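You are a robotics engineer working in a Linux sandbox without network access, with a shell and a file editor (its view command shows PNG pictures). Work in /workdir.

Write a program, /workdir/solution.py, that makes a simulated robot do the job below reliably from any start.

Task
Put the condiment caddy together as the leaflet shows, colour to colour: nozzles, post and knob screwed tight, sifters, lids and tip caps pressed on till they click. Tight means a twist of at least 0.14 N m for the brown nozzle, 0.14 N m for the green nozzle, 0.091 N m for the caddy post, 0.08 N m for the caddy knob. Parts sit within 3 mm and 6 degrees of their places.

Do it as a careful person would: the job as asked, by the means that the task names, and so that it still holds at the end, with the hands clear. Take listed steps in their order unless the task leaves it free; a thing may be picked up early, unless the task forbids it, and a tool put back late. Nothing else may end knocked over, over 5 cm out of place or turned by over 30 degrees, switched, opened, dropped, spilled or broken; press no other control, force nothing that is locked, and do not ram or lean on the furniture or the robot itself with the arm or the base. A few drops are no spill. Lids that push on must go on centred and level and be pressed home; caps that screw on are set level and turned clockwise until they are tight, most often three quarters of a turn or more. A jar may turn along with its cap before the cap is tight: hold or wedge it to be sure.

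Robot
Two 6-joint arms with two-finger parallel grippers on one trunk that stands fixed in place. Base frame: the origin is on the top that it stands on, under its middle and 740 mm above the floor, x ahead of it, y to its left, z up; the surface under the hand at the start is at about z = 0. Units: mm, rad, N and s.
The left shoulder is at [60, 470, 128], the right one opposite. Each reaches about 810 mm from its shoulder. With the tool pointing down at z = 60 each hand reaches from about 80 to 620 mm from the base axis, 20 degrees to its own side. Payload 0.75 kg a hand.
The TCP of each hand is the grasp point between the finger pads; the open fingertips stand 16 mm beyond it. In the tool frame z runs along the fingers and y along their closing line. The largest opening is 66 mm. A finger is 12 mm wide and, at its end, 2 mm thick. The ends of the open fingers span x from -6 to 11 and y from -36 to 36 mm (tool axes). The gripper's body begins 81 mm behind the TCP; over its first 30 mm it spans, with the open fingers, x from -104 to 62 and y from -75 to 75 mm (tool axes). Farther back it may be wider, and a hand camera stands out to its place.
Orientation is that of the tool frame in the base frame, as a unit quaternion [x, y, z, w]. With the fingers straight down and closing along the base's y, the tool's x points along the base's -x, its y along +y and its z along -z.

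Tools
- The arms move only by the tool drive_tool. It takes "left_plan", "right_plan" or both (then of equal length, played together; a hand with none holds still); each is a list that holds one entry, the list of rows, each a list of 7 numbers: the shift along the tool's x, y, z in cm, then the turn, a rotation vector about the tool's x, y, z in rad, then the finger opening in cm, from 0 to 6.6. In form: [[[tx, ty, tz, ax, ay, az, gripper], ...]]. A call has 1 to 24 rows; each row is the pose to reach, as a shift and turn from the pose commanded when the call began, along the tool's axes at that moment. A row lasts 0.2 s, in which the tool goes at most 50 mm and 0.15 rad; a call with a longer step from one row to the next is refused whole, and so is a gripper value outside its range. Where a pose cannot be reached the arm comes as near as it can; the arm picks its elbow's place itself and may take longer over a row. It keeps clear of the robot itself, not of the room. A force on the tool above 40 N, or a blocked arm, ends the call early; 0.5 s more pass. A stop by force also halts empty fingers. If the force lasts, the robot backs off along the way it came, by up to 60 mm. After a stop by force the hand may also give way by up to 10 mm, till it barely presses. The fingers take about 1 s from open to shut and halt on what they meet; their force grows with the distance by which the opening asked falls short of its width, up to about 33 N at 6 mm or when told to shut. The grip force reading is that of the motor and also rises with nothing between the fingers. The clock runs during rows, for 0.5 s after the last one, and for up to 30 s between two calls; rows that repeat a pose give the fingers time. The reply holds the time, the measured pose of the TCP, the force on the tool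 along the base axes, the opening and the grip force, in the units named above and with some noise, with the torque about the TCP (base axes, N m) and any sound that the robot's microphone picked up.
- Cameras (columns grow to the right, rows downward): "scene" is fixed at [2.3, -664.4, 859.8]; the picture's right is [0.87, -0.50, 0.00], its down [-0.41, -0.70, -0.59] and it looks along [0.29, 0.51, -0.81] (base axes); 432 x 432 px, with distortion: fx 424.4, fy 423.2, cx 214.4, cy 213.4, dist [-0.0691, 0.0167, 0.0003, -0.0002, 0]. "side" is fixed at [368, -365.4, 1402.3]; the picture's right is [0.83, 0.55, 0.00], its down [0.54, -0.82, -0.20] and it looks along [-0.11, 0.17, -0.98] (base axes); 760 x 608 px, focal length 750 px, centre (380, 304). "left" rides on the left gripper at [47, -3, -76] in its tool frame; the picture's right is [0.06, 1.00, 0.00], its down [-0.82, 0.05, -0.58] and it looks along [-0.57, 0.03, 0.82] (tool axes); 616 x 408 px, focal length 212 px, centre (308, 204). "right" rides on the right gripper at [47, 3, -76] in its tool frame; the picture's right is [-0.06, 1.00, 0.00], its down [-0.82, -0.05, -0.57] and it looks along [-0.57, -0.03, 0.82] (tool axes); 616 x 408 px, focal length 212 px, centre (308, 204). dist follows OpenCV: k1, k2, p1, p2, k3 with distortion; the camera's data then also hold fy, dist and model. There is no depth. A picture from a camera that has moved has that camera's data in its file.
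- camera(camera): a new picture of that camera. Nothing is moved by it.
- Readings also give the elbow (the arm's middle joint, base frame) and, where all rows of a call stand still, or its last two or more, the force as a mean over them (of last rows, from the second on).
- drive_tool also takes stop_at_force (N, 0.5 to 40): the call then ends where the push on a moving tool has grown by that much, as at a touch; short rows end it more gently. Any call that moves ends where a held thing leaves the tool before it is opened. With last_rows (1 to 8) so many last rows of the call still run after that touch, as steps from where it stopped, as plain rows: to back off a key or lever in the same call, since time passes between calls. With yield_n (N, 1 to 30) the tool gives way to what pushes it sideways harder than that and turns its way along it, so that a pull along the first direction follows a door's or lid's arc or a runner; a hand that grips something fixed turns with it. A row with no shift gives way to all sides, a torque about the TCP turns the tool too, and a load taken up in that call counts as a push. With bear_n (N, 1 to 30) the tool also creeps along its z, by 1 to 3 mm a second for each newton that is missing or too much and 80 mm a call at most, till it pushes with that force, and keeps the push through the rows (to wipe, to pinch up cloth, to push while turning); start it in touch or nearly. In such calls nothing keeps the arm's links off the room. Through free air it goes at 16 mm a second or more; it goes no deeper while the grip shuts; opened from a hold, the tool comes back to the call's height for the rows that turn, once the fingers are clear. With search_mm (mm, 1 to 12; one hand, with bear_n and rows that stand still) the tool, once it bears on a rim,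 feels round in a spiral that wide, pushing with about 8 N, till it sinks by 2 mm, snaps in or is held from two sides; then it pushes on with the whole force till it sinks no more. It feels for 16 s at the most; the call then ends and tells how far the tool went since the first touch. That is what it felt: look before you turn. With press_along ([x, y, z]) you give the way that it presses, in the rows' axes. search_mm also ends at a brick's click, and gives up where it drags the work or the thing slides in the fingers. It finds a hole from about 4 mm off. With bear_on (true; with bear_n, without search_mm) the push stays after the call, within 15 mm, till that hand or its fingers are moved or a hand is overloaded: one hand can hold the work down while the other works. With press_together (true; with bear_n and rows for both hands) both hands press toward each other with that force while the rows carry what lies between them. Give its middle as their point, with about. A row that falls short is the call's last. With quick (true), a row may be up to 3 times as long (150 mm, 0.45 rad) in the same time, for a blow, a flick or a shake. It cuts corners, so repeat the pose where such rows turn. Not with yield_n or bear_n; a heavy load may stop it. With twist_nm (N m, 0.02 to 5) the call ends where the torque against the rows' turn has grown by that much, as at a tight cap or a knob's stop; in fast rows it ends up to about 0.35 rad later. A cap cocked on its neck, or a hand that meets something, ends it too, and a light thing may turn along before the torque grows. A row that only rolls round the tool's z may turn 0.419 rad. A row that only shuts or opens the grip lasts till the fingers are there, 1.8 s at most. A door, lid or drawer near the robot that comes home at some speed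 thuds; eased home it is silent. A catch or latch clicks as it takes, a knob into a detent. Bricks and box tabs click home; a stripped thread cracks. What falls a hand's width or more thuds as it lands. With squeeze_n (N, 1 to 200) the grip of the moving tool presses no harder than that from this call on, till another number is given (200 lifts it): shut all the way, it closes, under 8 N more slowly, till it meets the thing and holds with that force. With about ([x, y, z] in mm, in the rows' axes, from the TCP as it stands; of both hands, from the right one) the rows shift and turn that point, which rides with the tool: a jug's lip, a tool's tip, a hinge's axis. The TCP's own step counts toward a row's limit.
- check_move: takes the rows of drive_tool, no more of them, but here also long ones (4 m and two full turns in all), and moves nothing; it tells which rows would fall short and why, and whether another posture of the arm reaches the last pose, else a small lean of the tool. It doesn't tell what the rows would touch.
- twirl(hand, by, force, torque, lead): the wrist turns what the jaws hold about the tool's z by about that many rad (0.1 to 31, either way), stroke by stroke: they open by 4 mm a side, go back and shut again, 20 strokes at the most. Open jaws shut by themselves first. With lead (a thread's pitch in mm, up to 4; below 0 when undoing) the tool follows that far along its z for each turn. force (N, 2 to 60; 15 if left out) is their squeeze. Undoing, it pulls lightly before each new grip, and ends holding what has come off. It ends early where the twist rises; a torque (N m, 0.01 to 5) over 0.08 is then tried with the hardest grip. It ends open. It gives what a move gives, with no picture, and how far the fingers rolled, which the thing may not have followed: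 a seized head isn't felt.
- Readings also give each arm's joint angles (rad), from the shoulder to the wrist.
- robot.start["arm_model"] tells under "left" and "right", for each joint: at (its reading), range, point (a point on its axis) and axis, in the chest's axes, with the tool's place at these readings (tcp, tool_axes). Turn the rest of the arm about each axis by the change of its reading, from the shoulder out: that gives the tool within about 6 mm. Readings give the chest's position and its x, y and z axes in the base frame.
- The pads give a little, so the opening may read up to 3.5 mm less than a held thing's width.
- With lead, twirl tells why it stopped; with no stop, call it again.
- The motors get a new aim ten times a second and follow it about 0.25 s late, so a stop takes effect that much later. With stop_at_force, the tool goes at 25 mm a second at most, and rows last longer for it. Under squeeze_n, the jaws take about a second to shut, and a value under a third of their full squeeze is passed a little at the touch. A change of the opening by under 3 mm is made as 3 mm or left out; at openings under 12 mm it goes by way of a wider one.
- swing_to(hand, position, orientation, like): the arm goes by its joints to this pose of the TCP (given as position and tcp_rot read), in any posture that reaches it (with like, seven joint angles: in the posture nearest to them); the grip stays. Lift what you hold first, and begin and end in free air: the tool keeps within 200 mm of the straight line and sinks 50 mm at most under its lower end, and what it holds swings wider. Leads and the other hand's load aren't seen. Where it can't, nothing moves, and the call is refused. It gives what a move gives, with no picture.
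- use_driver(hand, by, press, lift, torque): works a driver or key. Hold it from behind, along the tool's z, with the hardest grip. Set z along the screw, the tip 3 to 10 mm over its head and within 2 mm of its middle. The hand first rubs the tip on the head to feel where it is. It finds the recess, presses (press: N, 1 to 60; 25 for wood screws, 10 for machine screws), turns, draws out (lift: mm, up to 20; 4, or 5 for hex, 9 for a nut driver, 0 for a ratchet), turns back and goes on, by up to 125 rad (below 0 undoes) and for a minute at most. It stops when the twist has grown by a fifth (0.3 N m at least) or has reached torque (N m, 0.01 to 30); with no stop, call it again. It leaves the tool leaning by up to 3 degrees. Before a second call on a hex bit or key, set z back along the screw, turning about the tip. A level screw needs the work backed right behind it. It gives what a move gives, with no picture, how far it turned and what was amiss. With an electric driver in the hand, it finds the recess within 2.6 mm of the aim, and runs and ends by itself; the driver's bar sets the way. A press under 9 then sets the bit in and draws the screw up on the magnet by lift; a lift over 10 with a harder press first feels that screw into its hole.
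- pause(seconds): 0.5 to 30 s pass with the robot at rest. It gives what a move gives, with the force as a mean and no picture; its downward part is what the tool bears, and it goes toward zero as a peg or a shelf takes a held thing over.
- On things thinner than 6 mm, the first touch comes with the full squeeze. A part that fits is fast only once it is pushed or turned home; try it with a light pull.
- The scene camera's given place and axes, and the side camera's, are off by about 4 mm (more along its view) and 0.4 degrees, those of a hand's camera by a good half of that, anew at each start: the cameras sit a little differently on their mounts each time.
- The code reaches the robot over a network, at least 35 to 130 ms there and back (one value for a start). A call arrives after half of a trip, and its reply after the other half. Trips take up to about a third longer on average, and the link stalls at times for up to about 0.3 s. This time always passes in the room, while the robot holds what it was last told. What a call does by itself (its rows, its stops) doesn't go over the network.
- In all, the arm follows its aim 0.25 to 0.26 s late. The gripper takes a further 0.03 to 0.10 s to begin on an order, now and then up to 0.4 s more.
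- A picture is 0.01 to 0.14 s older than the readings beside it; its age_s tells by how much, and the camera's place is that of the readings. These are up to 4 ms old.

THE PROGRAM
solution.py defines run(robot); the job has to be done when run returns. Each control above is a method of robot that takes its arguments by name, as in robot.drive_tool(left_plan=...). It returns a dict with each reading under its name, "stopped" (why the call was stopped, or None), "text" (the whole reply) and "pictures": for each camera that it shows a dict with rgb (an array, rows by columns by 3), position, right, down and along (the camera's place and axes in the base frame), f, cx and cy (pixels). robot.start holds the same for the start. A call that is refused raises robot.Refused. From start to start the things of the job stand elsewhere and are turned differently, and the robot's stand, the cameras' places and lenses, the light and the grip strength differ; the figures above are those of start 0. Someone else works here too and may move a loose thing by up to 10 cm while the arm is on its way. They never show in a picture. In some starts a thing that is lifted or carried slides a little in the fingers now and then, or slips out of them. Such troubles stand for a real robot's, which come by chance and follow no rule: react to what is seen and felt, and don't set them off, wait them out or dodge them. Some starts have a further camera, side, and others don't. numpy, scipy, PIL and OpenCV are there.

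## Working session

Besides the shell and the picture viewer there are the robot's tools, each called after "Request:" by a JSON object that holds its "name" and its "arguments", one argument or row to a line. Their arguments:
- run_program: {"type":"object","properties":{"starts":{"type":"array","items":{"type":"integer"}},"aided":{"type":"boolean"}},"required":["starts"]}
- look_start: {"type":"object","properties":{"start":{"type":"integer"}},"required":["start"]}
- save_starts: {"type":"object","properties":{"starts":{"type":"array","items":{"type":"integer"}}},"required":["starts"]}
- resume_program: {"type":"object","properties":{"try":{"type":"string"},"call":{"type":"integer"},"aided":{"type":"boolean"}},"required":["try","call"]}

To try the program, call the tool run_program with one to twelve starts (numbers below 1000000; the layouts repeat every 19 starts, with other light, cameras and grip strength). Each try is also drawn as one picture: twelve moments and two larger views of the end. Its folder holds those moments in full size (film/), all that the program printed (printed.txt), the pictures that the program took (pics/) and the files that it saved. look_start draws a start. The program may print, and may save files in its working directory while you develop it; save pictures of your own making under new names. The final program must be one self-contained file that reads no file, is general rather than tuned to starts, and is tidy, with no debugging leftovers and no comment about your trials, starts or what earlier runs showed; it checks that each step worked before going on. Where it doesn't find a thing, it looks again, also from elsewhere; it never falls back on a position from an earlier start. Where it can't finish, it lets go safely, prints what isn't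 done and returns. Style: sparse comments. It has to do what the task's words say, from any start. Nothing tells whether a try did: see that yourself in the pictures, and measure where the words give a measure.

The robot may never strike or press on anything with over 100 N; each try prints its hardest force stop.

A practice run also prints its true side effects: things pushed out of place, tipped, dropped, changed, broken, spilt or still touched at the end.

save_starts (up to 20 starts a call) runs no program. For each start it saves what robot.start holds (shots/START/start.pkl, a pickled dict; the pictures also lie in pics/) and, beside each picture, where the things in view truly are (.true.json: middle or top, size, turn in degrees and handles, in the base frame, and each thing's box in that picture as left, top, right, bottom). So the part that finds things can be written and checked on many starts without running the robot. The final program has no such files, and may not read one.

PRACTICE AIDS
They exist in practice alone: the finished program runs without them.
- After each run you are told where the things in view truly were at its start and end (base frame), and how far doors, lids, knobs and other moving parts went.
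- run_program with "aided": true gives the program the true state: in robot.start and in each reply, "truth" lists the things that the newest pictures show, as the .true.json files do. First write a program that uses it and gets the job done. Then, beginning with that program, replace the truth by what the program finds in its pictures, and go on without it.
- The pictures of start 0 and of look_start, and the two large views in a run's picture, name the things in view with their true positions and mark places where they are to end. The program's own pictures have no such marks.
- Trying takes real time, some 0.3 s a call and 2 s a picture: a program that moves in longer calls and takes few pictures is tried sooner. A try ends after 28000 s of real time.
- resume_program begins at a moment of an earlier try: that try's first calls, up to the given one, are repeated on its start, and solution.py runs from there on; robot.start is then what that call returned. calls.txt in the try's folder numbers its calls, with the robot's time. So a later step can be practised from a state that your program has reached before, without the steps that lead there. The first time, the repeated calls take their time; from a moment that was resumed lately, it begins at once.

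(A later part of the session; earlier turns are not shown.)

```bash
cd /workdir && cat src/f_bench.py
```

```text
# ---------------------------------------------------------------- handling parts

SHAKERS = ('yellow', 'red', 'grey', 'blue')
CRUETS = ('green', 'brown')

# Where a part is gripped: the height on it, how far beyond the TCP that lies, and its width there.
# The height of its seat on its base; how far above the seat it meets the base, and then comes to rest.
Kind = namedtuple('Kind', 'colours base grip depth width seat entry rest')
KINDS = {
    'shaker': Kind(SHAKERS, 'caddy', 44, 2, 41, DECK, 16, 0),
    'sifter': Kind(SHAKERS, 'shaker', 8, 14.5, 34.5, 58, 10, 1),
    'lid': Kind(SHAKERS, 'sifter', 10, 11, 41.5, 3.3, 10.2, 1.3),
    'cruet': Kind(CRUETS, 'caddy', 68, 2, 41, DECK, 16, 0),
    'nozzle': Kind(CRUETS, 'cruet', 8, 10, 33, 98.5, 11.5, 6),
    'tip cap': Kind(CRUETS, 'nozzle', 14, 6, 17.5, 15, 20, 1.5),
    'post': Kind(['steel'], 'caddy', 120, 0, 14, DECK, 13, 4),
    'knob': Kind(['wood'], 'post', 20, 4, 34.5, 155, 13, 6.5),
}
# Turns of the thread, and the twist that makes it tight.
THREADS = {'nozzle': (1.5, 0.14), 'post': (4, 0.091), 'knob': (6, 0.08)}
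# The wall at the table's right end stands this far from the middle of the right tray.
WALL = 385
YAWS = np.arange(-12, 12) * TURN / 24
FINGERTIP = np.array([3.7, 0, 16.5])


class Part(Thing):
    def __init__(self, kind, colour, base):
        super().__init__(kind, colour)
        self.base = base
        self.offset = self.spec.seat * UP
        if base.kind == 'caddy' and colour in RINGS:
            self.offset = self.offset + RING_CENTRES[RINGS.index(colour)]
        self.home = self.offset + getattr(base, 'home', 0)
        self.turned, self.done, self.searches, self.missed = 0.0, False, 0, []

    @property
    def spec(self):
        if self.kind == 'sifter' and self.R[2, 2] * (-1 if self.hand else 1) < 0.75:
            # Unless it is upright, the fingers meet its flange.
            return KINDS['sifter']._replace(grip=1, depth=11, width=40.5)
        return KINDS[self.kind]

    def seat(self):
        return self.base.p + self.base.R @ self.offset

    def hover(self):
        """The place of the TCP, in the caddy's frame, from which the part goes onto its base."""
        spec = self.spec
        return self.home * [1, 1, 0] + (max(self.home[2] + spec.entry + 8, 75) + spec.grip + spec.depth) * UP


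class Grip:
    """A way to take a part; the yaw counts from the part's heading if it lies on its side."""

    def __init__(self, arm, part, yaw, lean=0.0, spare=14.0):
        self.arm, self.part, self.yaw, self.lean = arm, part, yaw, lean
        self.opening, self.shy = part.spec.width + spare, spare < 10

    def pose(self, back=0.0):
        part, axis = self.part, self.part.R[:, 2]
        R = tool(self.yaw + np.arctan2(axis[1], axis[0]) * part.lies(), self.lean)
        if part.stands():
            point = np.array([0 if part.kind in THREADS else 2.5, 0, part.spec.depth])
        else:
            height = part.radius if part.lies() else part.height - part.spec.grip
            point = np.array([FINGERTIP[0], 0, max(part.spec.depth, 21 - height, 11 * self.shy)])
        return part.p + part.spec.grip * axis - R @ (point + back * UP), R

    def clear(self):
        return clear_of(self.part, *self.pose())


def clear_of(part, p, R):
    """How far the tool must draw back from a pose for its fingertips to be past a part."""
    foot, axis = (part.p - p) @ R[:, 2], part.R[:, 2] @ R[:, 2]
    return FINGERTIP[2] + 1 - foot - min(0, part.height * axis) + part.radius * np.sqrt(max(1 - axis ** 2, 0))


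def holds(arm, part):
    return abs(arm.width - part.spec.width) < 3.5


def level(part):
    """The tool's axes that hold a part upright, or on its side if it is too far from that."""
    axis = DOWN @ part.R[:, 2]
    return between(axis, UP if axis[2] > 0.4 else unit(axis * [1, 1, 0])) @ DOWN


class Bench:
    """Finds the parts, takes them up and sets them down."""

    def __init__(self, robot):
        self.arms = [Arm(robot, 'left'), Arm(robot, 'right')]
        self.world = World(self.arms)
        self.caddy = Thing('caddy', 'wood')
        self.parts, self.busy, self.blocked = [], set(self.arms), []
        for kind, spec in KINDS.items():
            for colour in spec.colours:
                bases = [t for t in self.parts if t.kind == spec.base and t.colour in (colour, 'steel')]
                self.parts.append(Part(kind, colour, bases[0] if bases else self.caddy))

    def park(self, arm):
        if arm in self.busy:
            travel(self.world, arm, np.array([320, 440 * arm.sign, 250]), tool(0))
            self.busy.remove(arm)

    def use(self, arm):
        self.park(self.arms[arm is self.arms[0]])
        self.busy.add(arm)

    def look(self, arm, focus=None):
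        """Takes a picture, and gives how well it shows each thing where it is thought to be."""
        self.picture = arm.snap()
        return self.world.observe(self.picture, focus)

    def view(self, arm, p, yaw, focus=None):
        self.use(arm)
        R = tool(yaw)
        p = arm.nearest(np.array(p, float), R)
        if p is None:
            raise Trouble(f'the {arm.side} hand cannot look from there')
        travel(self.world, arm, p, R)
        return self.look(arm, focus)

    def fit_fingers(self, pic):
        fingers = Thing('fingers', None, np.zeros(3))
        fingers.hand = pic.arm
        self.world.track(pic, fingers)
        pic.mask()

    def scan(self, arm):
        """Looks over one side of the table, and gives the pictures."""
        world, tray = self.world, None
        for x, y, yaw in ((285, 165, 0), (330, 80, 0), (200, 100, 0), (300, 260, -0.5), (290, 20, 0.4)):
            self.use(arm)
            travel(world, arm, arm.nearest(np.array([x, arm.sign * y, 290]), tool(arm.sign * yaw)), tool(arm.sign * yaw))
            pics = [arm.snap()]
            self.fit_fingers(pics[0])
            if find_caddy(world, pics[0], self.caddy):
                break
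        else:
            raise Trouble('the caddy was not found')
        for dx, dy, yaw in ((-75, 15, 0), (-20, 20, -0.9), (45, -45, 0), (20, 55, 0.9)):
            middle = tray.p if tray else self.caddy.p + [0, arm.sign * 275, 0]
            self.view(arm, middle + [dx, arm.sign * dy, 255], arm.sign * yaw)
            pics.append(self.picture)
            pose = None if tray else find_tray(pics, middle, 0.42 if len(pics) < 5 else 0.15)
            if pose:
                tray = Thing('tray', 'white')
                world.put(tray, *pose, spread(10, 0.05, 3e-4, 0.05))
                for pic in pics:
                    world.observe(pic)
        if tray and arm.side == 'right':
            arm.wall = tray.p[1] - WALL
        return pics

    def survey(self):
        """Finds the caddy, the trays and the parts, and learns the arms' errors from them."""
        world = self.world
        scans = [self.scan(arm) for arm in self.arms]
        pics = scans[0] + scans[1]
        # Once more, now that the filter is linearised near the truth.
        for thing in world.things:
            world.forget(thing.slot, spread(20, 0.05, 3e-4, 0.03))
        for arm, scan in zip(self.arms, scans):
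            world.forget(arm.slot, world.ARM)
            self.fit_fingers(scan[0])
        for pic in pics:
            world.observe(pic)
        grid = self.floor()
        # Clear finds come first, and of those the tall parts, since they hide others.
        order = ('cruet', 'shaker', 'nozzle', 'knob', 'sifter', 'lid', 'tip cap', 'post')
        for least, part in product((0.58, 0.42), sorted(self.parts, key=lambda t: order.index(t.kind))):
            found = [] if part in world.things else candidates(world, pics, part, grid[grid[:, 2] == TRAY_FLOOR])
            if found and found[0][0] > least:
                self.adopt(part, *found[0][1:])
        for pic in pics:
            world.observe(pic)

    def floor(self):
        grid = ground(60, Room(self.world).back + 20, -700, 700, 0, 3.0).reshape(-1, 3)
        grid[:, 2] = floor_at(self.world, grid)
        return grid

    def adopt(self, part, p, R):
        self.world.put(part, p, R, resting(part, R, 2.5))
        if part.kind == 'post' and part.stands() and p[2] > 1 and not any(t.kind == 'socket' for t in self.world.things):
            self.world.put(Thing('socket', 'white'), p, R, spread(2.5, 0.1, 0.001))

    def loose_near(self, place, distance):
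        loose = [t for t in self.parts if t in self.world.things and not t.support and not t.hand]
        return [t for t in loose if norm((t.middle() - place)[:2]) < distance + t.extent]

    def refind(self, pics, place, grid):
        """Finds the loose parts anew that the pictures of a place do not show where they were."""
        seen = [self.world.observe(pic) for pic in pics]
        for part in self.loose_near(place, 130):
            marks = [marks[part] for marks in seen if marks[part] is not None]
            if len(marks) > 1 and max(marks) < 0.35:
                self.world.lose(part)
                found = candidates(self.world, pics, part, grid, True)
                if found and found[0][0] > 0.52:
                    self.adopt(part, *found[0][1:])

    def search(self, part):
        """Looks for a part, first round the place where it was last, then everywhere."""
        places = [self.caddy.p + [0, y, 0] for y in (0, -275, 275)] + [np.array([170.0, y, 0]) for y in (0, -250, 250)]
        if part.p is not None:
            places = [part.p] + sorted(places, key=lambda p: norm(p - part.p))
        best, floor = (0.42, None, None), self.floor()
        aside = 60 * heading(2.4 * part.searches) * (part.searches > 0)
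        part.searches += 1
        for place in places:
            arm, pics = max(self.arms, key=lambda a: a.spare(place)), []
            for yaw in (0, 1.2, -1.2):
                with suppress(Trouble):
                    self.view(arm, place * [1, 1, 0] + 25 * heading(yaw) + aside + 240 * UP, yaw)
                    pics.append(self.picture)
            grid = floor[norm(floor - place * [1, 1, 0]) < 220]
            self.refind(pics, place, grid)
            for score, p, R in candidates(self.world, pics, part, grid, True) if pics and len(grid) else []:
                score -= 0.1 * sum(norm(p + R[:, 2] * part.height / 2 - at) < part.extent / 2 for at in part.missed)
                if score > best[0]:
                    best = score, (p, R), pics
            if best[0] > 0.55:
                break
        if not best[1]:
            raise Trouble(f'the {part.name} was not found')
        self.adopt(part, *best[1])
        for pic in best[2]:
            self.world.observe(pic)

    def fitters(self, part):
        """The arms that reach a part's seat."""
        spare = [arm.spare(self.caddy.p + self.caddy.R @ part.hover()) for arm in self.arms]
        return [arm for arm, mm in zip(self.arms, spare) if mm >= min(0, max(spare))]

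    def plan_grip(self, part, arms, leans, least=0.5, without=None):
        """The grip with the most room round the fingers, or None."""
        on_base = norm((part.p - part.seat())[:2]) < 8
        room, axis = Room(self.world, [part, part.base if on_base else without]), part.R[:, 2]
        options = []
        for arm, lean, spare in product(arms, leans, (14, 8)):
            for yaw in (0, TURN / 2) if part.lies() else YAWS:
                grip = Grip(arm, part, yaw, lean, spare)
                p, R = grip.pose()
                top = grip.pose(grip.clear())[0]
                if part.lies() and lean and R[:, 2] @ axis > 0.3:
                    continue
                if all(arm.reaches(arm.solve(at, R)) for at in (p, top, p + 20 * UP)):
                    gap = room.clearance(hand_balls(grip.opening), line(p, top, R)).min()
                    cost = 0.7 * abs(np.arctan2(-R[1, 0], -R[0, 0])) + 14 * abs(lean) - min(arm.spare(p), 60) / 20
                    if gap > least:
                        options.append((min(gap, 9) + 3 * min(gap - 1.5, 0) + spare / 2 - cost, grip))
        return max(options, key=lambda o: o[0])[1] if options else None

    def good_grip(self, part):
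        """A grip from which a part goes onto its seat, or else is turned a quarter toward upright."""
        if part.stands():
            return self.plan_grip(part, self.fitters(part), [0])
        return self.plan_grip(part, self.arms, [TURN / 8, -TURN / 8])

    def any_grip(self, part, least=0.5, without=None):
        leans = [0, 0.2, -0.2, 0.4, -0.4] if part.stands() else [0, 0.3, -0.3, TURN / 8, -TURN / 8]
        return self.plan_grip(part, self.arms, leans, least, without)

    def clearing_grip(self, part):
        """A grip on a loose neighbour that keeps the fingers from a part."""
        for other in self.loose_near(part.middle(), part.extent + 45):
            if other is not part and self.any_grip(part, without=other) and (grip := self.any_grip(other)):
                return grip
        return None

    def confirm(self, part, seen, before):
        """Tells whether the last look found a part about where a grip was planned."""
        if part.support:
            return True
        doubtful = part.kind == 'tip cap' or (part.searches and part.kind in MOUTHS and not part.lies())
        if doubtful and turned_round(self.world, self.picture, part):
            self.world.put(part, *flipped(part, part.p, part.R), part.leeway(1.5))
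        elif (seen[part] or 0) < (0.3 if part.kind == 'post' and part.lies() else 0.42):
            self.world.lose(part)
            part.missed.append(part.middle())
            return False
        return norm(part.middle() - before[0]) < 5 and part.R[:, 2] @ before[1] > 0.97

    def grasp(self, grip):
        """Closes the fingers on a part, unless one of two looks on the way calls for another plan."""
        arm, part, world = grip.arm, grip.part, self.world
        arm.opening = grip.opening
        p, R = grip.pose()
        before = part.middle(), part.R[:, 2]
        world.stir(part.root(), part.leeway(0.3 if part.support else 2.5))
        above = p + (Grip(arm, part, grip.yaw).clear() + 40) * UP
        if not self.confirm(part, self.view(arm, above, np.arctan2(-R[1, 0], -R[0, 0]), part), before):
            return False
        travel(world, arm, *grip.pose(grip.clear() + 2), within=2)
        world.stir(part.root(), part.leeway(0.3))
        if not self.confirm(part, self.look(arm, part), before):
            return False
        arm.move([grip.pose(grip.clear()), grip.pose()], 10, 1)
        arm.grip(0)
        if part.kind == 'sifter' and arm.width > part.spec.width + 3.5:
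            # The fingertips have met its flange.
            arm.grip(grip.opening)
            arm.move([grip.pose(2)], within=1)
            arm.grip(0)
        if not holds(arm, part):
            world.lose(part)
            part.missed.append(part.middle())
            raise Trouble(f'the fingers did not close on the {part.name}')
        return True

    def lift(self, arm, part):
        p, R = arm.pose()
        # The pads centre the part and turn it square to their closing line.
        axis, point = part.R[:, 2] @ R, (part.p + part.spec.grip * part.R[:, 2] - p) @ R * [1, 0, 1]
        square = between(axis, unit(axis * [1, 0, 1])) @ R.T @ part.R
        self.world.put(part, point - part.spec.grip * square[:, 2], square, self.slack(part, square, 0.6, 0.5, 0.008), arm)
        arm.held = part
        arm.move([(p + (42 if part.kind == 'post' else 22) * UP, R)], 10)
        self.inspect(arm, fresh=True)

    @staticmethod
    def slack(part, R, x, z, tilt):
        """How a held part may lie otherwise in the fingers, turning about where they touch it."""
        A = carry(-part.spec.grip * R[:, 2])
        return A @ np.diag(np.square([x, 0.15, z, 0.003, tilt, 0.003])) @ A.T

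    def inspect(self, arm, focus=None, fresh=False):
        """Looks round with a part in the hand, and takes note if that has slid down in the fingers."""
        part, world = arm.held, self.world
        if not holds(arm, part):
            raise Trouble(f'the {part.name} has slipped out')
        seen = self.look(arm, focus)
        p, R = world.pose_in(self.picture, part)
        axes = R @ part.R.T
        down = axes @ unit(-UP @ axes * [1, 0, 1])

        def fit(drop, cov):
            both = np.kron(np.eye(2), axes)
            quality, _, shift = (world.fit(self.picture, part, p + drop * down, R, both @ cov @ both.T) or (0, 0, p))[:3]
            return quality * (fresh or drop + shift[:3] @ down > -1) - drop / 600, drop

        wide = self.slack(part, part.R, 3, 4, 0.1)
        stay, _ = fit(0, self.slack(part, part.R, 0.4, 0.4, 0.006))
        slide, drop = max(fit(drop, wide) for drop in np.arange(0, part.height * abs(R[2, 2]) / 4 + 1, 5))
        slid = slide > max(stay + 0.1, 0.5)
        if slid:
            part.p = part.p + drop * down @ axes
            world.stir(part, wide)
        if slid or fresh:
            world.track(self.picture, part)
        return seen

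    def lower(self, arm, goal, heights):
        """Lowers the tool step by step till it is held up; gives the height that it got to."""
        free = min(arm.force[2], 0) + 2
        for h in heights:
            aims = arm.leads(arm.route([goal(h)], 4))[0]
            if not arm.send(aims + aims[-1:]):
                raise Trouble(f'the {arm.side} arm was stopped: {arm.reply["stopped"]}')
            lag = arm.pose()[0][2] - goal(h)[0][2]
            if lag > 0.8 and lag + (arm.force[2] - free) / 4 > 2.5:
                break
        return h + lag

    def release(self, arm):
        arm.relax()
        arm.grip(arm.width + 10)
        arm.held = None

    def withdraw(self, arm, part):
        """Draws the open fingers off a part, and looks at it."""
        p, R = arm.pose()
        # A part may cling to a pad; a short dip strips it off.
        self.lower(arm, lambda h: (p + h * UP, R), [-3])
        past = p - (clear_of(part, p, R) + 2) * R[:, 2]
        above = arm.nearest(past + 30 * UP, R)
        arm.move([(past, R)] + ([] if above is None else [(above, R)]), 14)
        return self.look(arm, part)

    def spots(self, part):
        """Free, flat places that both hands reach, the best first."""
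        grid = ground(120, 480, -225, 226, 0, 15.0).reshape(-1, 3)
        grid[:, 2] = floor_at(self.world, grid)
        room = Room(self.world)
        free = room.gaps(grid + 3 * UP) - part.radius
        reach = np.minimum(*(arm.spare(grid + (part.height + 25) * UP) for arm in self.arms))
        score = np.minimum(free, 35) + np.minimum(reach, 40) / 2 + np.minimum(room.gaps(grid + 70 * UP), 130) / 4
        score[(free < 12) | (reach < 4) | (grid[:, 2] > TRAY_FLOOR)] = 0
        out = []
        while score.max() > 0 and len(out) < 6:
            out.append(grid[score.argmax()])
            score[norm(grid - out[-1]) < 35] = 0
        return out

    def set_down(self, arm):
        """Sets the held part down where either hand can take it anew."""
        part, room = arm.held, Room(self.world)

        def pose(spot, yaw, h):
            R = rot(UP * yaw) @ level(part)
            axis = R @ part.R[:, 2]
            foot = spot if axis[2] > 0.5 else spot + part.radius * UP - part.spec.grip * axis
            return foot + h * UP - R @ part.p, R

        options = []
        for (rank, spot), yaw in product(enumerate(self.spots(part)), YAWS):
            p, R = pose(spot, yaw, 0)
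            back = p - (part.height - part.spec.grip + 25) * R[:, 2]
            if all(arm.reaches(arm.solve(at, R)) for at in (p, p + 25 * UP, back)):
                gap = room.clearance(hand_balls(part.spec.width + 10), line(p, back, R, 20)).min()
                axis = R @ part.R[:, 2]
                if axis[2] < 0.5:
                    gap = min(gap, room.clearance(thing_balls(part, part.p, part.R), [(p + 6 * UP, R)])[0])
                # A lying part is best taken from its top end, so that is turned toward the shoulder.
                cost = abs(yaw) if axis[2] > 0.5 else 12 * axis @ unit((spot - arm.shoulder) * [1, 1, 0])
                if gap > 3 and all(norm(spot - other) > 30 for other in self.blocked):
                    options.append((min(gap, 12) - cost - rank, spot, yaw))
        if not options:
            raise Trouble(f'there is no room to set the {part.name} down')

        def handy(option):
            there, (p, R) = copy(part), pose(*option[1:], 0)
            there.p, there.R, there.hand = p + R @ part.p, R @ part.R, None
            return self.good_grip(there)

        options.sort(key=lambda o: -o[0])
        _, spot, yaw = next(filter(handy, options), options[0])
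        goal = partial(pose, spot, yaw)
        travel(self.world, arm, *goal(25))
        self.inspect(arm)
        arm.move([goal(7)], 10, 1.5)
        if self.lower(arm, goal, np.arange(4, -11, -2)) > 9:
            self.blocked.append(spot)
            raise Trouble(f'the {part.name} met something above the table')
        middle, axis = part.middle(), part.pose()[1][:, 2]
        self.release(arm)
        R, lift = posture(part, 0 if axis[2] > 0.5 else TILTS.get(part.kind, [90])[0], np.arctan2(axis[1], axis[0]))
        middle[2] = floor_at(self.world, middle) + lift
        self.world.put(part, middle - R[:, 2] * part.height / 2, R, spread(2, 0.2, 0.002, 1e-4 if axis[2] > 0.5 else 0.05))
        self.withdraw(arm, part)
```

```bash
cd /workdir && cat src/g_job.py
```

```text
# ---------------------------------------------------------------- the job

# Where a part is tried when it does not drop onto its base at once; it is looked at anew for each round.
PECKS = [np.zeros((1, 3)), np.vstack([np.zeros(3), heading(np.array([0, 3, 1, 4, 2, 5]) * TURN / 6)]),
         2 * heading((np.arange(9) * 4 + 0.5) * TURN / 9)]
ROLL_ENDS = (-2.7, 2.75)
SKIRT = 14.4


class Job(Bench):
    def bring_near(self):
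        """Draws the empty caddy by its stud, no farther than needed, till a hand reaches each seat."""
        caddy, world = self.caddy, self.world
        hovers = np.array([part.hover() for part in self.parts])

        def spare(p, turn):
            X = p[..., None, :] + hovers @ (rot(UP * turn) @ caddy.R).T
            return np.maximum(*(arm.spare(X) for arm in self.arms)).min(-1)

        if spare(caddy.p, 0) > 0 or len(world.borne(caddy)) > 1:
            return
        shifts = ground(-140, 41, -100, 101, 0, 4.0).reshape(-1, 3)
        room = Room(world, [caddy])
        gaps = np.min([room.gaps(caddy.p + t * shifts + 5 * UP) for t in (0, 0.25, 0.5, 0.75, 1)], 0) - caddy.radius
        shifts = shifts[gaps > min(8, gaps.max() - 1)]
        options = []
        for turn in np.linspace(-0.42, 0.42, 7):
            costs = norm(shifts) + 25 * abs(turn) + 20 * np.maximum(6 - spare(caddy.p + shifts, turn), 0)
            options.append((costs.min(), turn, caddy.p + shifts[costs.argmin()]))
        _, turn, target = min(options, key=lambda o: o[0])
        arm = max(self.arms, key=lambda a: a.spare(caddy.p))
        R = tool(-turn / 2)
        stud = (DECK + 2.5) * UP - R @ FINGERTIP
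        arm.opening = 22
        self.check_caddy(arm, self.view(arm, caddy.p + stud + 90 * UP, -turn / 2))
        travel(world, arm, caddy.p + stud + 25 * UP, R, 2)
        self.look(arm)
        arm.move([(caddy.p + stud, R)], 8, 0.9)
        arm.grip(0)
        p, R = arm.pose()
        local = (caddy.p - p) @ R, R.T @ caddy.R
        R = rot(UP * turn) @ R
        try:
            arm.move([(target - R @ local[0], R)], 5)
        finally:
            p, R = arm.pose()
            self.release(arm)
            x = (R @ local[1])[:, 0]
            world.put(caddy, (p + R @ local[0]) * [1, 1, 0], rot(UP * np.arctan2(x[1], x[0])), spread(4, 0.05, 3e-4, 0.12))
            arm.move([(p + 25 * UP, R)], 12)
        self.check_caddy(arm, self.view(arm, p + 130 * UP, 0))

    def check_caddy(self, arm, seen):
        """Finds the caddy anew if a look from close above it has not shown it; tells whether it had moved."""
        caddy = self.caddy
        if max(seen[thing] or 0 for thing in self.world.borne(caddy) if thing.radius > 20) > 0.55:
            return False
        before = caddy.p
        for yaw in (0, 1.2, -1.2):
            seen = self.view(arm, before + 30 * heading(yaw) + 290 * UP, yaw)
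            if (seen[caddy] or 0) > 0.45 or find_caddy(self.world, self.picture, caddy):
                return True
        raise Trouble('the caddy was not found again')

    def fetch(self, part):
        """Gets a part upright into a hand that reaches its seat, by way of the table where need be."""
        for _ in range(10):
            if part not in self.world.things:
                self.search(part)
            grip = self.good_grip(part)
            direct = grip and part.stands()
            grip = grip or self.any_grip(part) or self.clearing_grip(part) or self.any_grip(part, -4)
            if not grip:
                self.world.lose(part)
                raise Trouble(f'no hand can get at the {part.name}')
            if self.grasp(grip):
                self.lift(grip.arm, grip.part)
                if direct:
                    return grip.arm
                self.set_down(grip.arm)
        raise Trouble(f'the {part.name} could not be stood up within reach')

    def aim_at_seat(self, arm, part):
        """Takes the held part to above its base; gives the tool's pose for a shift and a height from the seat."""
        spec, room = part.spec, Room(self.world, [part.base])

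        def pose(yaw, aside, h):
            R = rot(UP * yaw) @ level(part)
            return part.seat() + aside + h * UP - R @ part.p, R

        options = []
        for yaw in YAWS:
            p, R = pose(yaw, 0, 0)
            q = arm.solve(p, R)
            if arm.reaches(q, 0.03):
                gap = room.clearance(hand_balls(spec.width + 10), line(p, p + 60 * UP, R)).min()
                options.append((min(gap, 9) - (3 * abs(q[5] - ROLL_ENDS[0]) if part.kind in THREADS else abs(yaw)), yaw))
        if not options:
            raise Trouble(f'the seat of the {part.name} is out of reach')
        pose = partial(pose, max(options)[1])
        p, R = pose(0, max(spec.entry + 30, 95 - part.home[2]))
        above = arm.nearest(p, R)
        travel(self.world, arm, p if above is None else above, R)
        return pose

    def insert(self, arm, part):
        """Sets the held part onto its base, as far as it goes without force."""
        spec, base, world = part.spec, part.base, self.world
        pose = self.aim_at_seat(arm, part)
        if self.check_caddy(arm, self.inspect(arm, base)):
            pose = self.aim_at_seat(arm, part)
            self.inspect(arm, base)
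        heights = np.r_[np.arange(spec.entry, max(spec.entry - 6, spec.rest + 2), -2.5), spec.rest - np.arange(-2, 9, 2)]

        def drops_in(aside):
            arm.move([pose(aside, spec.entry + 4)], 8, 0.9)
            arm.sounds.clear()
            if -6 < self.lower(arm, partial(pose, aside), heights) - spec.rest < min(7, (spec.entry - spec.rest) / 2):
                return True
            arm.move([pose(aside, spec.entry + 4)], 8)
            return False

        for asides in PECKS:
            arm.move([pose(0, spec.entry + 10), pose(0, spec.entry + 7)], 14, 2)
            self.inspect(arm, base)
            if any(map(drops_in, asides * (1.3 if 'post' in (base.kind, part.kind) else 1.8))):
                break
            world.stir(base.root(), base.root().leeway(1))
        else:
            raise Trouble(f'the {part.name} did not go onto its base')
        if not holds(arm, part):
            raise Trouble(f'the {part.name} has slipped out')
        arm.push(6)
        aside = (part.pose()[0] - part.seat()) @ base.R * [1, 1, 0]
        if part.kind in BOTTLES:
            world.mount(part, base, part.offset + aside, spread(1, 0.15, 0.002))
        else:
            world.mount(part, base, part.offset + spec.rest * UP, spread(0.2, 0.4, 0.003))
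        self.jostle(part)
        arm.held, part.turned = None, 0.0

    def jostle(self, part):
        """Allows for work on a part having shifted its bottle in the ring, and the caddy."""
        self.world.stir(self.caddy, spread(0.3, 0.01, 1e-5, 0.01 if part.kind in THREADS else 0.003))
        if part.root().kind in BOTTLES:
            self.world.stir(part.root(), spread(1, 0.01, 1e-4))

    def bear_on(self, arm, part, height, opening):
        """Sets the fingertips down on a flat top of a part."""
        R = between(arm.pose()[1][:, 2], -UP) @ arm.pose()[1]

        def goal(h):
            return part.p + (height + h) * UP - R @ FINGERTIP, R

        arm.grip(opening)
        arm.move([goal(part.height - height + 6), goal(5)], 10, 0.9)
        return self.lower(arm, goal, np.arange(2, -8, -2))

    def click(self, arm, part):
        """Presses a part home, first as it is held, then from above."""
        def pressed(forces):
            for force in forces:
                if not arm.clicked():
                    arm.push(force)
            return arm.clicked()

        if not pressed((11, 16, 21)):
            self.release(arm)
            self.withdraw(arm, part)
            self.bear_on(arm, part, part.height, 0 if part.kind == 'tip cap' else 18)
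            if not pressed((15, 24, 30, 34)):
                raise Trouble(f'the {part.name} did not click')

    def regrip(self, arm, part):
        """Opens, winds the wrist back and closes again, level and on the thread's axis."""
        spec = part.spec
        self.release(arm)
        arm.roll(ROLL_ENDS[0] - arm.q[5])
        arm.drags.append(-arm.twist)
        R = between(arm.pose()[1][:, 2], -UP) @ arm.pose()[1]
        height = spec.rest * max(1 - part.turned / (THREADS[part.kind][0] * TURN), 0)
        self.world.mount(part, part.base, part.offset + height * UP, spread(0.2, 1, 0.003))
        self.jostle(part)
        self.look(arm)
        arm.move([(part.seat() + (height + spec.grip + spec.depth) * UP, R)], within=0.8)
        arm.grip(0)
        if not holds(arm, part):
            raise Trouble(f'the fingers did not close on the {part.name}')

    def tighten(self, arm, least, step, count):
        """Turns on in small steps till the twist, less the wrist's own friction, stays over a value."""
        friction, twists = max(np.median(arm.drags), 0.04), []
        for _ in range(count):
            arm.roll(step, step / 2)
            twists.append(arm.twist - friction)
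            # The readings are noisy: the fewer of them agree, the higher they must be.
            if any(len(twists) >= n and f(twists[-n:]) > k * least for n, f, k in ((3, np.mean, 1), (2, min, 1.2), (1, min, 3))):
                return True
        return False

    def screw(self, arm, part):
        """Screws down the post or the knob."""
        turns, tight = THREADS[part.kind]
        while part.turned < (turns + 2) * TURN:
            if arm.q[5] > ROLL_ENDS[1] - 0.5:
                self.regrip(arm, part)
            arm.push(6)
            start, left = arm.q[5], turns * TURN - part.turned
            if left > 1.1:
                free = arm.roll(min(ROLL_ENDS[1] - start, left - 0.9), 0.35, twist_nm=0.12)
            else:
                free = arm.roll(min(ROLL_ENDS[1] - start, 1.4), 0.06, twist_nm=0.08)
            part.turned += arm.q[5] - start
            if not free or arm.twist > 0.15:
                if arm.q[5] > ROLL_ENDS[1] - 0.5:
                    self.regrip(arm, part)
                arm.push(10)
                if self.tighten(arm, 1.35 * tight, 0.05, 11):
                    return
                part.turned += 0.55
        raise Trouble(f'the {part.name} did not come tight')

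    def screw_nozzle(self, arm, part):
        """Runs a nozzle down, then tightens it while bearing on it so that the cruet's foot holds on the deck."""
        turns, tight = THREADS[part.kind]
        end = turns * TURN + 0.9
        while part.turned < end - 0.1:
            if arm.q[5] > ROLL_ENDS[1] - 0.5:
                self.regrip(arm, part)
            arm.push(15)
            start = arm.q[5]
            arm.roll(min(ROLL_ENDS[1] - start, 2.8, end - part.turned), 0.3)
            part.turned += max(arm.q[5] - start, 0.1)
        self.world.mount(part, part.base, part.offset, spread(0.2, 0.5, 0.003))
        for _ in range(2):
            self.release(arm)
            self.jostle(part)
            self.withdraw(arm, part)
            arm.roll(ROLL_ENDS[0] + 0.5 - arm.q[5])
            self.look(arm, part)
            self.bear_on(arm, part, SKIRT, 24)
            arm.push(15)
            arm.grip(0)
            for _ in range(3):
                arm.push(25)
                arm.push(31)
                if self.tighten(arm, 1.3 * tight, 0.2, 7):
                    return
        raise Trouble(f'the {part.name} did not come tight')

    def install(self, part):
        if part not in self.world.things:
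            self.search(part)
            if part.kind in BOTTLES and part.stands() and norm(part.p - part.seat()) < 5:
                self.world.mount(part, part.base, part.offset, spread(1.5, 0.15, 0.002))
                part.done = True
                return
        if part.support:
            grip = self.plan_grip(part, self.fitters(part), [0], -4)
            if not grip:
                raise Trouble(f'no hand can get at the {part.name}')
            arm = grip.arm
            self.grasp(grip)
        else:
            self.bring_near()
            arm = self.fetch(part)
            self.insert(arm, part)
        if part.kind in THREADS:
            p, R = arm.pose()
            if R[2, 2] > -0.9995 or norm((p - part.seat())[:2]) > 2:
                self.regrip(arm, part)
            (self.screw_nozzle if part.kind == 'nozzle' else self.screw)(arm, part)
        elif part.kind not in BOTTLES:
            self.click(arm, part)
        if part.kind not in BOTTLES:
            self.world.mount(part, part.base, part.offset, spread(0.2, 0.4, 0.003))
            self.jostle(part)
            part.done = True
        self.release(arm)
        if self.in_place(arm, part, self.withdraw(arm, part)):
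            part.done = True
        elif part.kind in BOTTLES:
            self.world.lose(part)
            raise Trouble(f'the {part.name} does not stand in its ring')
        elif part.root().kind in BOTTLES:
            self.stand_up(part.root())

    def in_place(self, arm, part, seen):
        """Whether the last look, or one of two more from above, shows a part on its seat."""
        z = max([part.p[2] + part.height + 70] + [t.p[2] + t.height + 35 for t in self.world.borne(self.caddy)])
        for yaw in (0, 1.3):
            if (seen[part] or 0) < 0.38:
                seen = self.view(arm, [*part.p[:2], z], yaw, part)
        return (seen[part] or 0) >= 0.38 and norm((part.p - part.seat())[:2]) < 5

    def stand_up(self, bottle):
        """Stands a fallen bottle in its ring again, as one thing with the parts on it."""
        print(f'Setback: the {bottle.name} is not seen in its ring.')
        world, stack = self.world, self.world.borne(bottle)
        plain = bottle.pieces, bottle.height
        bottle.pieces = [(shape, at + t.home - bottle.home, colour) for t in stack for shape, at, colour in t.pieces]
        bottle.height = stack[-1].home[2] + stack[-1].height - DECK
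        for part in stack:
            world.lose(part)
            part.done = False
        world.lost -= set(stack[1:])
        self.attempt(partial(self.install, bottle), 3, lambda: bottle.done)
        if bottle.done:
            bottle.pieces, bottle.height = plain
            for part in stack[1:]:
                world.mount(part, part.base, part.offset, spread(0.2, 0.4, 0.003))
                part.done = True

    def review(self):
        """Looks over the caddy for bottles that have fallen since they were put in."""
        arm = max(self.arms, key=lambda a: a.spare(self.caddy.p))
        seen = self.view(arm, self.caddy.p + [30, 0, 290], 0)
        for bottle in self.parts:
            if bottle.kind in BOTTLES and bottle.done and not self.in_place(arm, self.world.borne(bottle)[-1], seen):
                self.stand_up(bottle)

    def put_away(self, arm):
        """Gets rid of the held part after a step that went wrong."""
        part = arm.held
        for _ in range(2):
            with suppress(Trouble):
                if arm.held and holds(arm, part):
                    p, R = arm.pose()
                    arm.move([(p + 25 * UP, R)], 10)
                    self.set_down(arm)
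        if not arm.held:
            return
        p, R = arm.pose()
        if holds(arm, part):
            with suppress(Trouble):
                self.lower(arm, lambda h: (p + h * UP, R), np.arange(0, -p[2], -4))
        arm.held = None
        self.world.lose(part)
        if norm((part.p - part.seat())[:2]) < 8:
            self.world.put(part, part.seat() + part.spec.rest * UP, part.base.R, spread(1.5, 1.5, 0.02))

    def recover(self):
        """Frees the hands after a step that went wrong."""
        for arm in self.busy.copy():
            arm.relax()
            if arm.held:
                self.put_away(arm)
            arm.grip(max(arm.opening, arm.width + 10))
            p, R = arm.pose()
            back = [at for at in (p - mm * R[:, 2] for mm in (60, 40, 20)) if arm.reaches(arm.solve(at, R), 0.03)]
            with suppress(Trouble):
                arm.move([(at, R) for at in back[:1] or [p]], 12)

    def attempt(self, step, tries, finished=lambda: False):
        for _ in range(tries):
            try:
                return step()
            except Trouble as trouble:
                print(f'Setback: {trouble}.')
                self.recover()
            if finished():
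                return

    def assemble(self):
        self.survey()
        for part in self.parts:
            if part.kind == 'post':
                self.attempt(self.review, 2)
            if part.base is self.caddy or part.base.done:
                self.attempt(partial(self.install, part), 5, lambda: part.done)
        self.attempt(self.review, 2)

    def finish(self):
        for arm in self.arms:
            self.attempt(partial(self.park, arm), 2)
        left = [part.name for part in self.parts if not part.done]
        print('Not done: ' + ', '.join(left) + '.' if left else 'The caddy is put together.')


def run(robot):
    job = Job(robot)
    try:
        job.assemble()
    except (Trouble, robot.Refused) as trouble:
        print(f'Stopped: {trouble}.')
        job.recover()
    job.finish()
```

```bash
cd /workdir && cat src/e_plan.py src/c_arm.py
```

```text
# ---------------------------------------------------------------- keeping clear

# The hand as balls (x, y, z, radius) in the tool frame; a finger's y counts from its pad.
FINGER_BALLS = np.array([
    (0.5, 1.3, 14.5, 1.8), (4, 1.3, 14.5, 1.8), (7.5, 1.3, 14.5, 1.8), (-1, 3, 8, 3), (3.5, 3, 8, 3), (8, 3, 8, 3),
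    (-3, 5, 0, 4.8), (2.5, 5, 0, 4.8), (8, 5, 0, 4.8), (-5, 8.5, -12, 7.5), (7, 8.5, -12, 7.5), (-8, 12.5, -24, 10),
    (7, 12.5, -24, 10), (-11, 15, -38, 12), (11, 15, -38, 12), (-15, 17, -52, 13), (19, 17, -52, 13),
    (-7, 17, -68, 14), (8, 17, -68, 14)])
BODY_BALLS = np.array(
    [(x, y, -92, 17) for x in (-6, 6) for y in np.linspace(-64, 64, 7)]
    + [(x, y, z, 21) for x, z in ((-92, -115), (-70, -122)) for y in (-10, 10)]
    + [(-22, 0, -100, 17), (22, 0, -100, 17), (52, 0, -87, 15), (-46, 0, -125, 17), (0, 0, -140, 38), (0, 0, -195, 45)])


def hand_balls(opening):
    finger = FINGER_BALLS + [0, opening / 2, 0, 0]
    return np.vstack([finger, finger * [1, -1, 1, 1], BODY_BALLS])


def thing_balls(thing, p, R):
    """Balls that fill a thing at a pose."""
    r = min(thing.radius / 2, 6)
    ring = (thing.radius - r) * heading(np.arange(8) * TURN / 8)
    X = np.vstack([ring + z * UP for z in np.linspace(r, thing.height - r, int(thing.height / 22) + 2)])
    return np.c_[p + X @ R.T, np.full(len(X), r)]


class Room:
    """What stands about, as upright tubes (x, y, outer radius, inner radius, top)."""

    def __init__(self, world, skip=()):
        self.world = world
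        tubes = [(0, 0, 60, -99, 900)] + [(60, y, r, -999, top) for y in (-470, 470) for r, top in ((125, 30), (60, 190))]
        self.trays = [t for t in world.things if t.kind == 'tray']
        for thing in world.things + list(world.lost):
            if thing in skip or thing.hand or not thing.pieces:
                continue
            if thing.R[2, 2] < 0.95:
                ends = thing.p + np.outer(np.linspace(0.25, 0.75, int(thing.height / 30) + 2) * thing.height, thing.R[:, 2])
                tubes += [(x, y, 1.15 * thing.radius, -99, z + thing.radius) for x, y, z in ends]
                continue
            for shape, at, _ in thing.pieces:
                inner = shape[-1, 0] if thing.kind == 'caddy' and shape[-1, 0] else -999
                for (r0, z0), (r1, z1) in zip(shape, shape[1:]):
                    if z1 > z0:
                        x, y, z = thing.p + thing.R @ (at + z1 * UP)
                        tubes.append((x, y, max(r0, r1), inner, z))
        self.tubes = np.array(tubes, float)
        # The leaflet leans back from behind the trays.
        self.back = max([t.p[0] + abs(t.R[0, :2]) @ TRAY_HALF for t in self.trays], default=470) + 15

    def gaps(self, X):
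        """Distances from points to the nearest thing that stands up from the floor."""
        x, y, outer, inner, top = self.tubes.T
        rho = np.hypot(X[..., :1] - x, X[..., 1:2] - y)
        sides = [(np.maximum(rho - outer, inner - rho), X[..., 2:] - top)]
        sides += [(abs(tray_distance((X - t.p) @ t.R)[..., None] + 2.5) - 2.5, X[..., 2:] - TRAY_RIM) for t in self.trays]
        out = np.minimum((self.back + 0.5 * X[..., 2] - X[..., 0]) * 0.89, X[..., 1] - self.world.arms[1].wall)
        for a, b in sides:
            out = np.minimum(out, (np.hypot(np.maximum(a, 0), np.maximum(b, 0)) + np.minimum(np.maximum(a, b), 0)).min(-1))
        return out

    def clearance(self, balls, poses):
        """The least gap of balls that ride with the tool, for each of some poses."""
        X = np.array([p + balls[:, :3] @ R.T for p, R in poses])
        low = X[..., 2] - balls[:, 3] - floor_at(self.world, X)
        return np.minimum(self.gaps(X) - balls[:, 3], np.where(balls[:, 3] < 6.5, 12, 1) * low).min(1)


def line(a, b, R, step=8.0):
    return [(a + t * (b - a), R) for t in np.linspace(0, 1, int(norm(b - a) / step) + 2)]


def travel(world, arm, p, R, within=None):
    """Takes the tool to a pose over whatever stands in the way."""
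    room = Room(world)
    p0, R0 = arm.pose()
    balls, slid = hand_balls(max(arm.opening, arm.width)), None
    if arm.held:
        load = thing_balls(arm.held, arm.held.p, arm.held.R)
        balls, slid = np.vstack([balls, load]), load - np.r_[UP @ R0 * arm.held.height / 5, 0]

    def margin(balls, along, most):
        gaps, at = room.clearance(balls, along), np.array([pose[0] for pose in along])
        # Near the ends no more room can be asked for than there is.
        return (gaps - np.minimum(most, np.minimum(gaps[0] + norm(at - p0) / 8, gaps[-1] + norm(at - p) / 8) - 1.5)).min()

    ways = [[]]
    low, high = sorted((p0[2], p[2]))
    for z in np.r_[np.arange(high, 340, 25), np.arange(high - 25, low, -25)]:
        a, b = (arm.nearest(np.array([*at[:2], max(z, at[2])]), turned) for at, turned in ((p0, R0), (p, R)))
        if a is not None and b is not None:
            ways.append([(a, R0), (b, R)])
            out = ((a + b) / 2 - arm.shoulder) * [1, 1, 0]
            middle = tool(np.arctan2(out[1], out[0]))
            ways.append([(a, R0), (arm.shoulder * [1, 1, 0] + 330 * unit(out) + z * UP, middle), (b, R)])
    best = None
    for via in ways:
        poses = via + [(p, R)]
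        route = arm.route(poses, 14)
        if abs(np.diff(route, axis=0)).max(initial=0) > 0.5 or not all(arm.reaches(q, 0.04) for q in route[:-1]):
            continue
        along = [(p0, R0)] + [arm.pose(q) for q in route]
        spare = margin(balls, along, 16)
        if arm.held:
            spare = min(spare, margin(slid, along, 3) / 4)
        if best is None or spare > best[0] + 1:
            best = spare, poses
        if spare >= 0:
            break
    if best is None or best[0] < -12:
        raise Trouble(f'no clear way for the {arm.side} arm')
    arm.move(best[1], 28 if arm.held else 38, within)


# ---------------------------------------------------------------- moving

STIFFNESS = np.array([50, 260, 180, 40, 80, 8]) * 1000.0
REACH = 597.0


class Arm:
    """One arm, moved by true poses; it makes up for the errors of its readings and for friction."""

    def __init__(self, robot, side):
        self.robot, self.side = robot, side
        self.sign = 1 if side == 'left' else -1
        self.shoulder = np.array([60.0, 470 * self.sign, 128])
        self.slot = slice(0, 18) if side == 'left' else slice(18, 36)
        self.errors = np.zeros(18)
        self.casts = []
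        self.held = None
        self.wall = -600.0
        self.sounds, self.drags = [], [0.05]
        self.opening = 66.0
        self.read(robot.start)
        p, R = forward(self.q)[:2]
        place, axes = camera_pose(robot.start['pictures'][side])
        self.mount = (place - self.shoulder - p) @ R, R.T @ axes
        # For each joint: what its aim's lead lacks, and a factor on its friction.
        self.play = np.c_[np.zeros(6), np.ones(6)]
        self.doubt = np.array([np.diag([0.003 ** 2, 0.2 ** 2])] * 6)
        self.rebase()

    def read(self, reply):
        self.reply = reply
        R = Rotation.from_quat(reply[self.side + '_tcp_rot']).as_matrix()
        angles = np.delete(reply[self.side + '_joint angles'], 2) * [-self.sign, 1, 1, -self.sign, 1, -self.sign]
        self.q = refine(angles, np.array(reply[self.side + '_position']) - self.shoulder, R)
        self.width = reply[self.side + '_gripper_width']
        self.force = np.array(reply.get(self.side + '_mean force', reply[self.side + '_force']))
        self.twist = reply[self.side + '_wrist_torque'][2]
        self.sounds += [text for text in reply['text'].splitlines() if text.startswith('heard')]

    def pose(self, q=None):
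        p, R = forward((self.q if q is None else q) + self.errors[:6])[:2]
        base = rot(self.errors[9:12])
        return self.shoulder + self.errors[6:9] + base @ p, base @ R

    def joints(self, q):
        axes, places = forward(q + self.errors[:6])[2:]
        base = rot(self.errors[9:12])
        return axes @ base.T, self.shoulder + self.errors[6:9] + places @ base.T

    def camera_in_tool(self):
        return self.mount[0] + self.errors[12:15], rot(self.errors[15:]) @ self.mount[1]

    def finger_outlines(self):
        return [(FINGER + [0, self.width / 2, 0]) * [1, sign, 1] for sign in (-1, 1)]

    def solve(self, p, R):
        """The readings at which the tool truly has a pose."""
        base = rot(self.errors[9:12])
        return inverse((p - self.shoulder - self.errors[6:9]) @ base, base.T @ R) - self.errors[:6]

    def reaches(self, q, slack=0.0):
        """Whether readings lie within the joints' ranges, clear of a straight elbow or wrist and of the wall."""
        bend, wrist = q[2] + min(self.errors[2], 0), q[4] + min(self.errors[4], 0)
        inside = np.minimum(q - RANGES[0], RANGES[1] - q).min()
        elbow = self.shoulder[1] + (LINKS[1] @ [np.cos(q[1]), 0, np.sin(q[1])]) * np.sin(q[0])
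        return bool(min(inside - 0.05, (bend - 0.42) / 3, wrist - 0.25, (elbow - self.wall - 110) / 200) > -slack)

    def spare(self, p):
        """How much farther than some places the arm reaches with its fingers down."""
        return REACH - norm(p + LINKS[5, 0] * UP - self.shoulder - self.errors[6:9])

    def nearest(self, p, R):
        """A pose's place, drawn toward the shoulder or away from it till the arm reaches it."""
        out = (p - self.shoulder) * [1, 1, 0]
        for shift in np.arange(0, 200, 4.0) * np.sign(300 - norm(out)):
            if self.reaches(self.solve(p + shift * unit(out), R)):
                return p + shift * unit(out)
        return None

    def route(self, poses, speed=30.0, start=None):
        """Readings along straight lines through poses, a row apart."""
        p0, R0 = start or self.pose()
        q0 = self.solve(p0, R0)
        out = []
        for p, R in poses:
            q = self.solve(p, R)
            # The roll is split off so that the wrist goes the way that its range allows.
            roll = q[5] - q0[5] - (q[0] - q0[0])
            rest = rotvec(R @ (R0 @ rot(UP * roll)).T)
            count = int(max(norm(p - p0) / speed, (abs(roll) + norm(rest)) / 0.125, abs(q - q0)[:3].max() / 0.15)) + 1
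            for t in np.arange(1, count + 1) / count:
                out.append(self.solve(p0 + t * (p - p0), rot(t * rest) @ R0 @ rot(UP * t * roll)))
            p0, R0, q0 = p, R, q
        return np.array(out)

    def send(self, aims, **options):
        """Commands a list of joint aims, in as few calls as the rows' limits allow."""
        poses = [forward(self.aim)[:2]]
        steps = []
        for last, aim in zip([self.aim] + list(aims), aims):
            p, R = forward(aim)[:2]
            turn = max(norm(rotvec(R.T @ poses[-1][1])), abs(aim - last)[5] - abs(aim - last)[0])
            count = int(max(norm(p - poses[-1][0]) / 47, turn / (0.143 if (aim - last)[:5].any() else 0.41))) + 1
            steps += [last + (aim - last) * (k + 1) / count for k in range(count)]
            poses += [forward(q)[:2] for q in steps[-count:]]
        for first in range(0, len(steps), 24):
            p0, R0 = poses[first]
            rows = [[*((p - p0) @ R0 / 10).tolist(), *rotvec(R0.T @ R).tolist(), self.opening / 10]
                    for p, R in poses[first + 1:first + 25]]
            try:
                self.read(self.robot.drive_tool(**{self.side + '_plan': [rows]}, **options))
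            except self.robot.Refused as refusal:
                raise Trouble(f'a move was refused: {refusal}') from refusal
            self.aim = steps[first + len(rows) - 1]
            if self.reply['stopped']:
                self.rebase()
                return False
        return True

    def lead(self, q, ways=0):
        """The aim with which the arm comes to rest at q, its joints coming from these ways."""
        sag, friction = lags(q)
        return q + sag + self.play[:, 0] + ways * friction * self.play[:, 1]

    def rebase(self):
        """The commanded pose is not known exactly at the start and after a stop."""
        self.aim = self.lead(self.q)
        self.doubt[:, 0, 0] += 0.005 ** 2

    def leads(self, route):
        """Aims for a route, each joint led through its play; and the way that each joint went last."""
        aim, last, ways, aims = self.aim, self.q, np.zeros(6), []
        for q in route:
            moving = abs(q - last) > [0.0008, 0.0008, 0.001, 0.0015, 0.0015, 0.004]
            ways = np.where(moving, np.sign(q - last), ways)
            aim = np.where(moving, self.lead(q, ways), aim)
            last = np.where(moving, q, last)
            aims.append(aim)
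        return aims, ways

    def learn(self, before, ways):
        """Learns each joint's play from where it came to rest in free air."""
        miss = np.clip(self.aim - self.lead(self.q, ways), -0.012, 0.012)
        for i in np.flatnonzero(ways):
            self.doubt[i] += np.diag([(0.003 * abs(self.q - before).max()) ** 2 + 0.0006 ** 2, 0.01 ** 2])
            h = np.array([1, ways[i] * lags(self.q)[1, i]])
            k = self.doubt[i] @ h / (h @ self.doubt[i] @ h + 0.003 ** 2)
            self.play[i] += k * miss[i]
            self.doubt[i] -= np.outer(k, h @ self.doubt[i])
        self.play[:, 1] = np.clip(self.play[:, 1], 0.5, 2)

    def move(self, poses, speed=30.0, within=None):
        """Goes through poses in free air, and corrects the last one till it is within some mm."""
        p, R = poses[-1]
        for _ in range(4):
            route = self.route(poses, speed)
            if len(route) > 1 and abs(route[-1] - route[-2]).max() > 0.02:
                route = np.insert(route, -1, 0.8 * route[-1] + 0.2 * route[-2], 0)
            before = self.q
            aims, ways = self.leads(route)
            if not self.send(aims):
                raise Trouble(f'the {self.side} arm was stopped: {self.reply["stopped"]}')
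            at, turned = self.pose()
            if self.force[2] > 10 and at[2] > p[2]:
                return
            self.learn(before, ways)
            if within is None or (norm((at - p) * [1, 1, 0.5]) < within and norm(rotvec(turned.T @ R)) < 0.012 * within):
                return
            poses = [(p, R)]

    def springs(self, force):
        """The lead of the joints' aims with which the tool pushes with a force."""
        axes, places = self.joints(self.q)
        return np.cross(axes, self.pose()[0] - places) @ force / STIFFNESS

    def relax(self):
        self.send([self.lead(self.q)] * 2)

    def push(self, force):
        """Bears down with a force on what the tool has met."""
        rest, lead = np.r_[self.lead(self.q)[:5], self.aim[5]], 0.9 * force
        for _ in range(4):
            if abs(self.force[2] - force) < 1.5 + force / 40:
                break
            if not self.send([rest + self.springs(-lead * UP)] * 3):
                break
            lead = np.clip(lead + 0.9 * (force - self.force[2]), 0, force + 10)

    def roll(self, angle, pace=0.4, **options):
        """Turns the last joint alone, clockwise from above; tells whether it went all the way."""
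        count = int(abs(angle) / pace - 1e-6) + 1
        return self.send(self.aim + np.outer(np.arange(1, count + 1) * angle / count, np.eye(6)[5]), **options)

    def clicked(self):
        return any(word in sound for sound in self.sounds for word in ('snap', 'click'))

    def grip(self, opening):
        self.opening = float(np.clip(opening, 0, 66))
        self.send([self.aim] * 2)

    def snap(self):
        pic = Picture(self, self.robot.camera(camera=self.side)['pictures'][self.side])
        self.q = pic.q
        return pic
```

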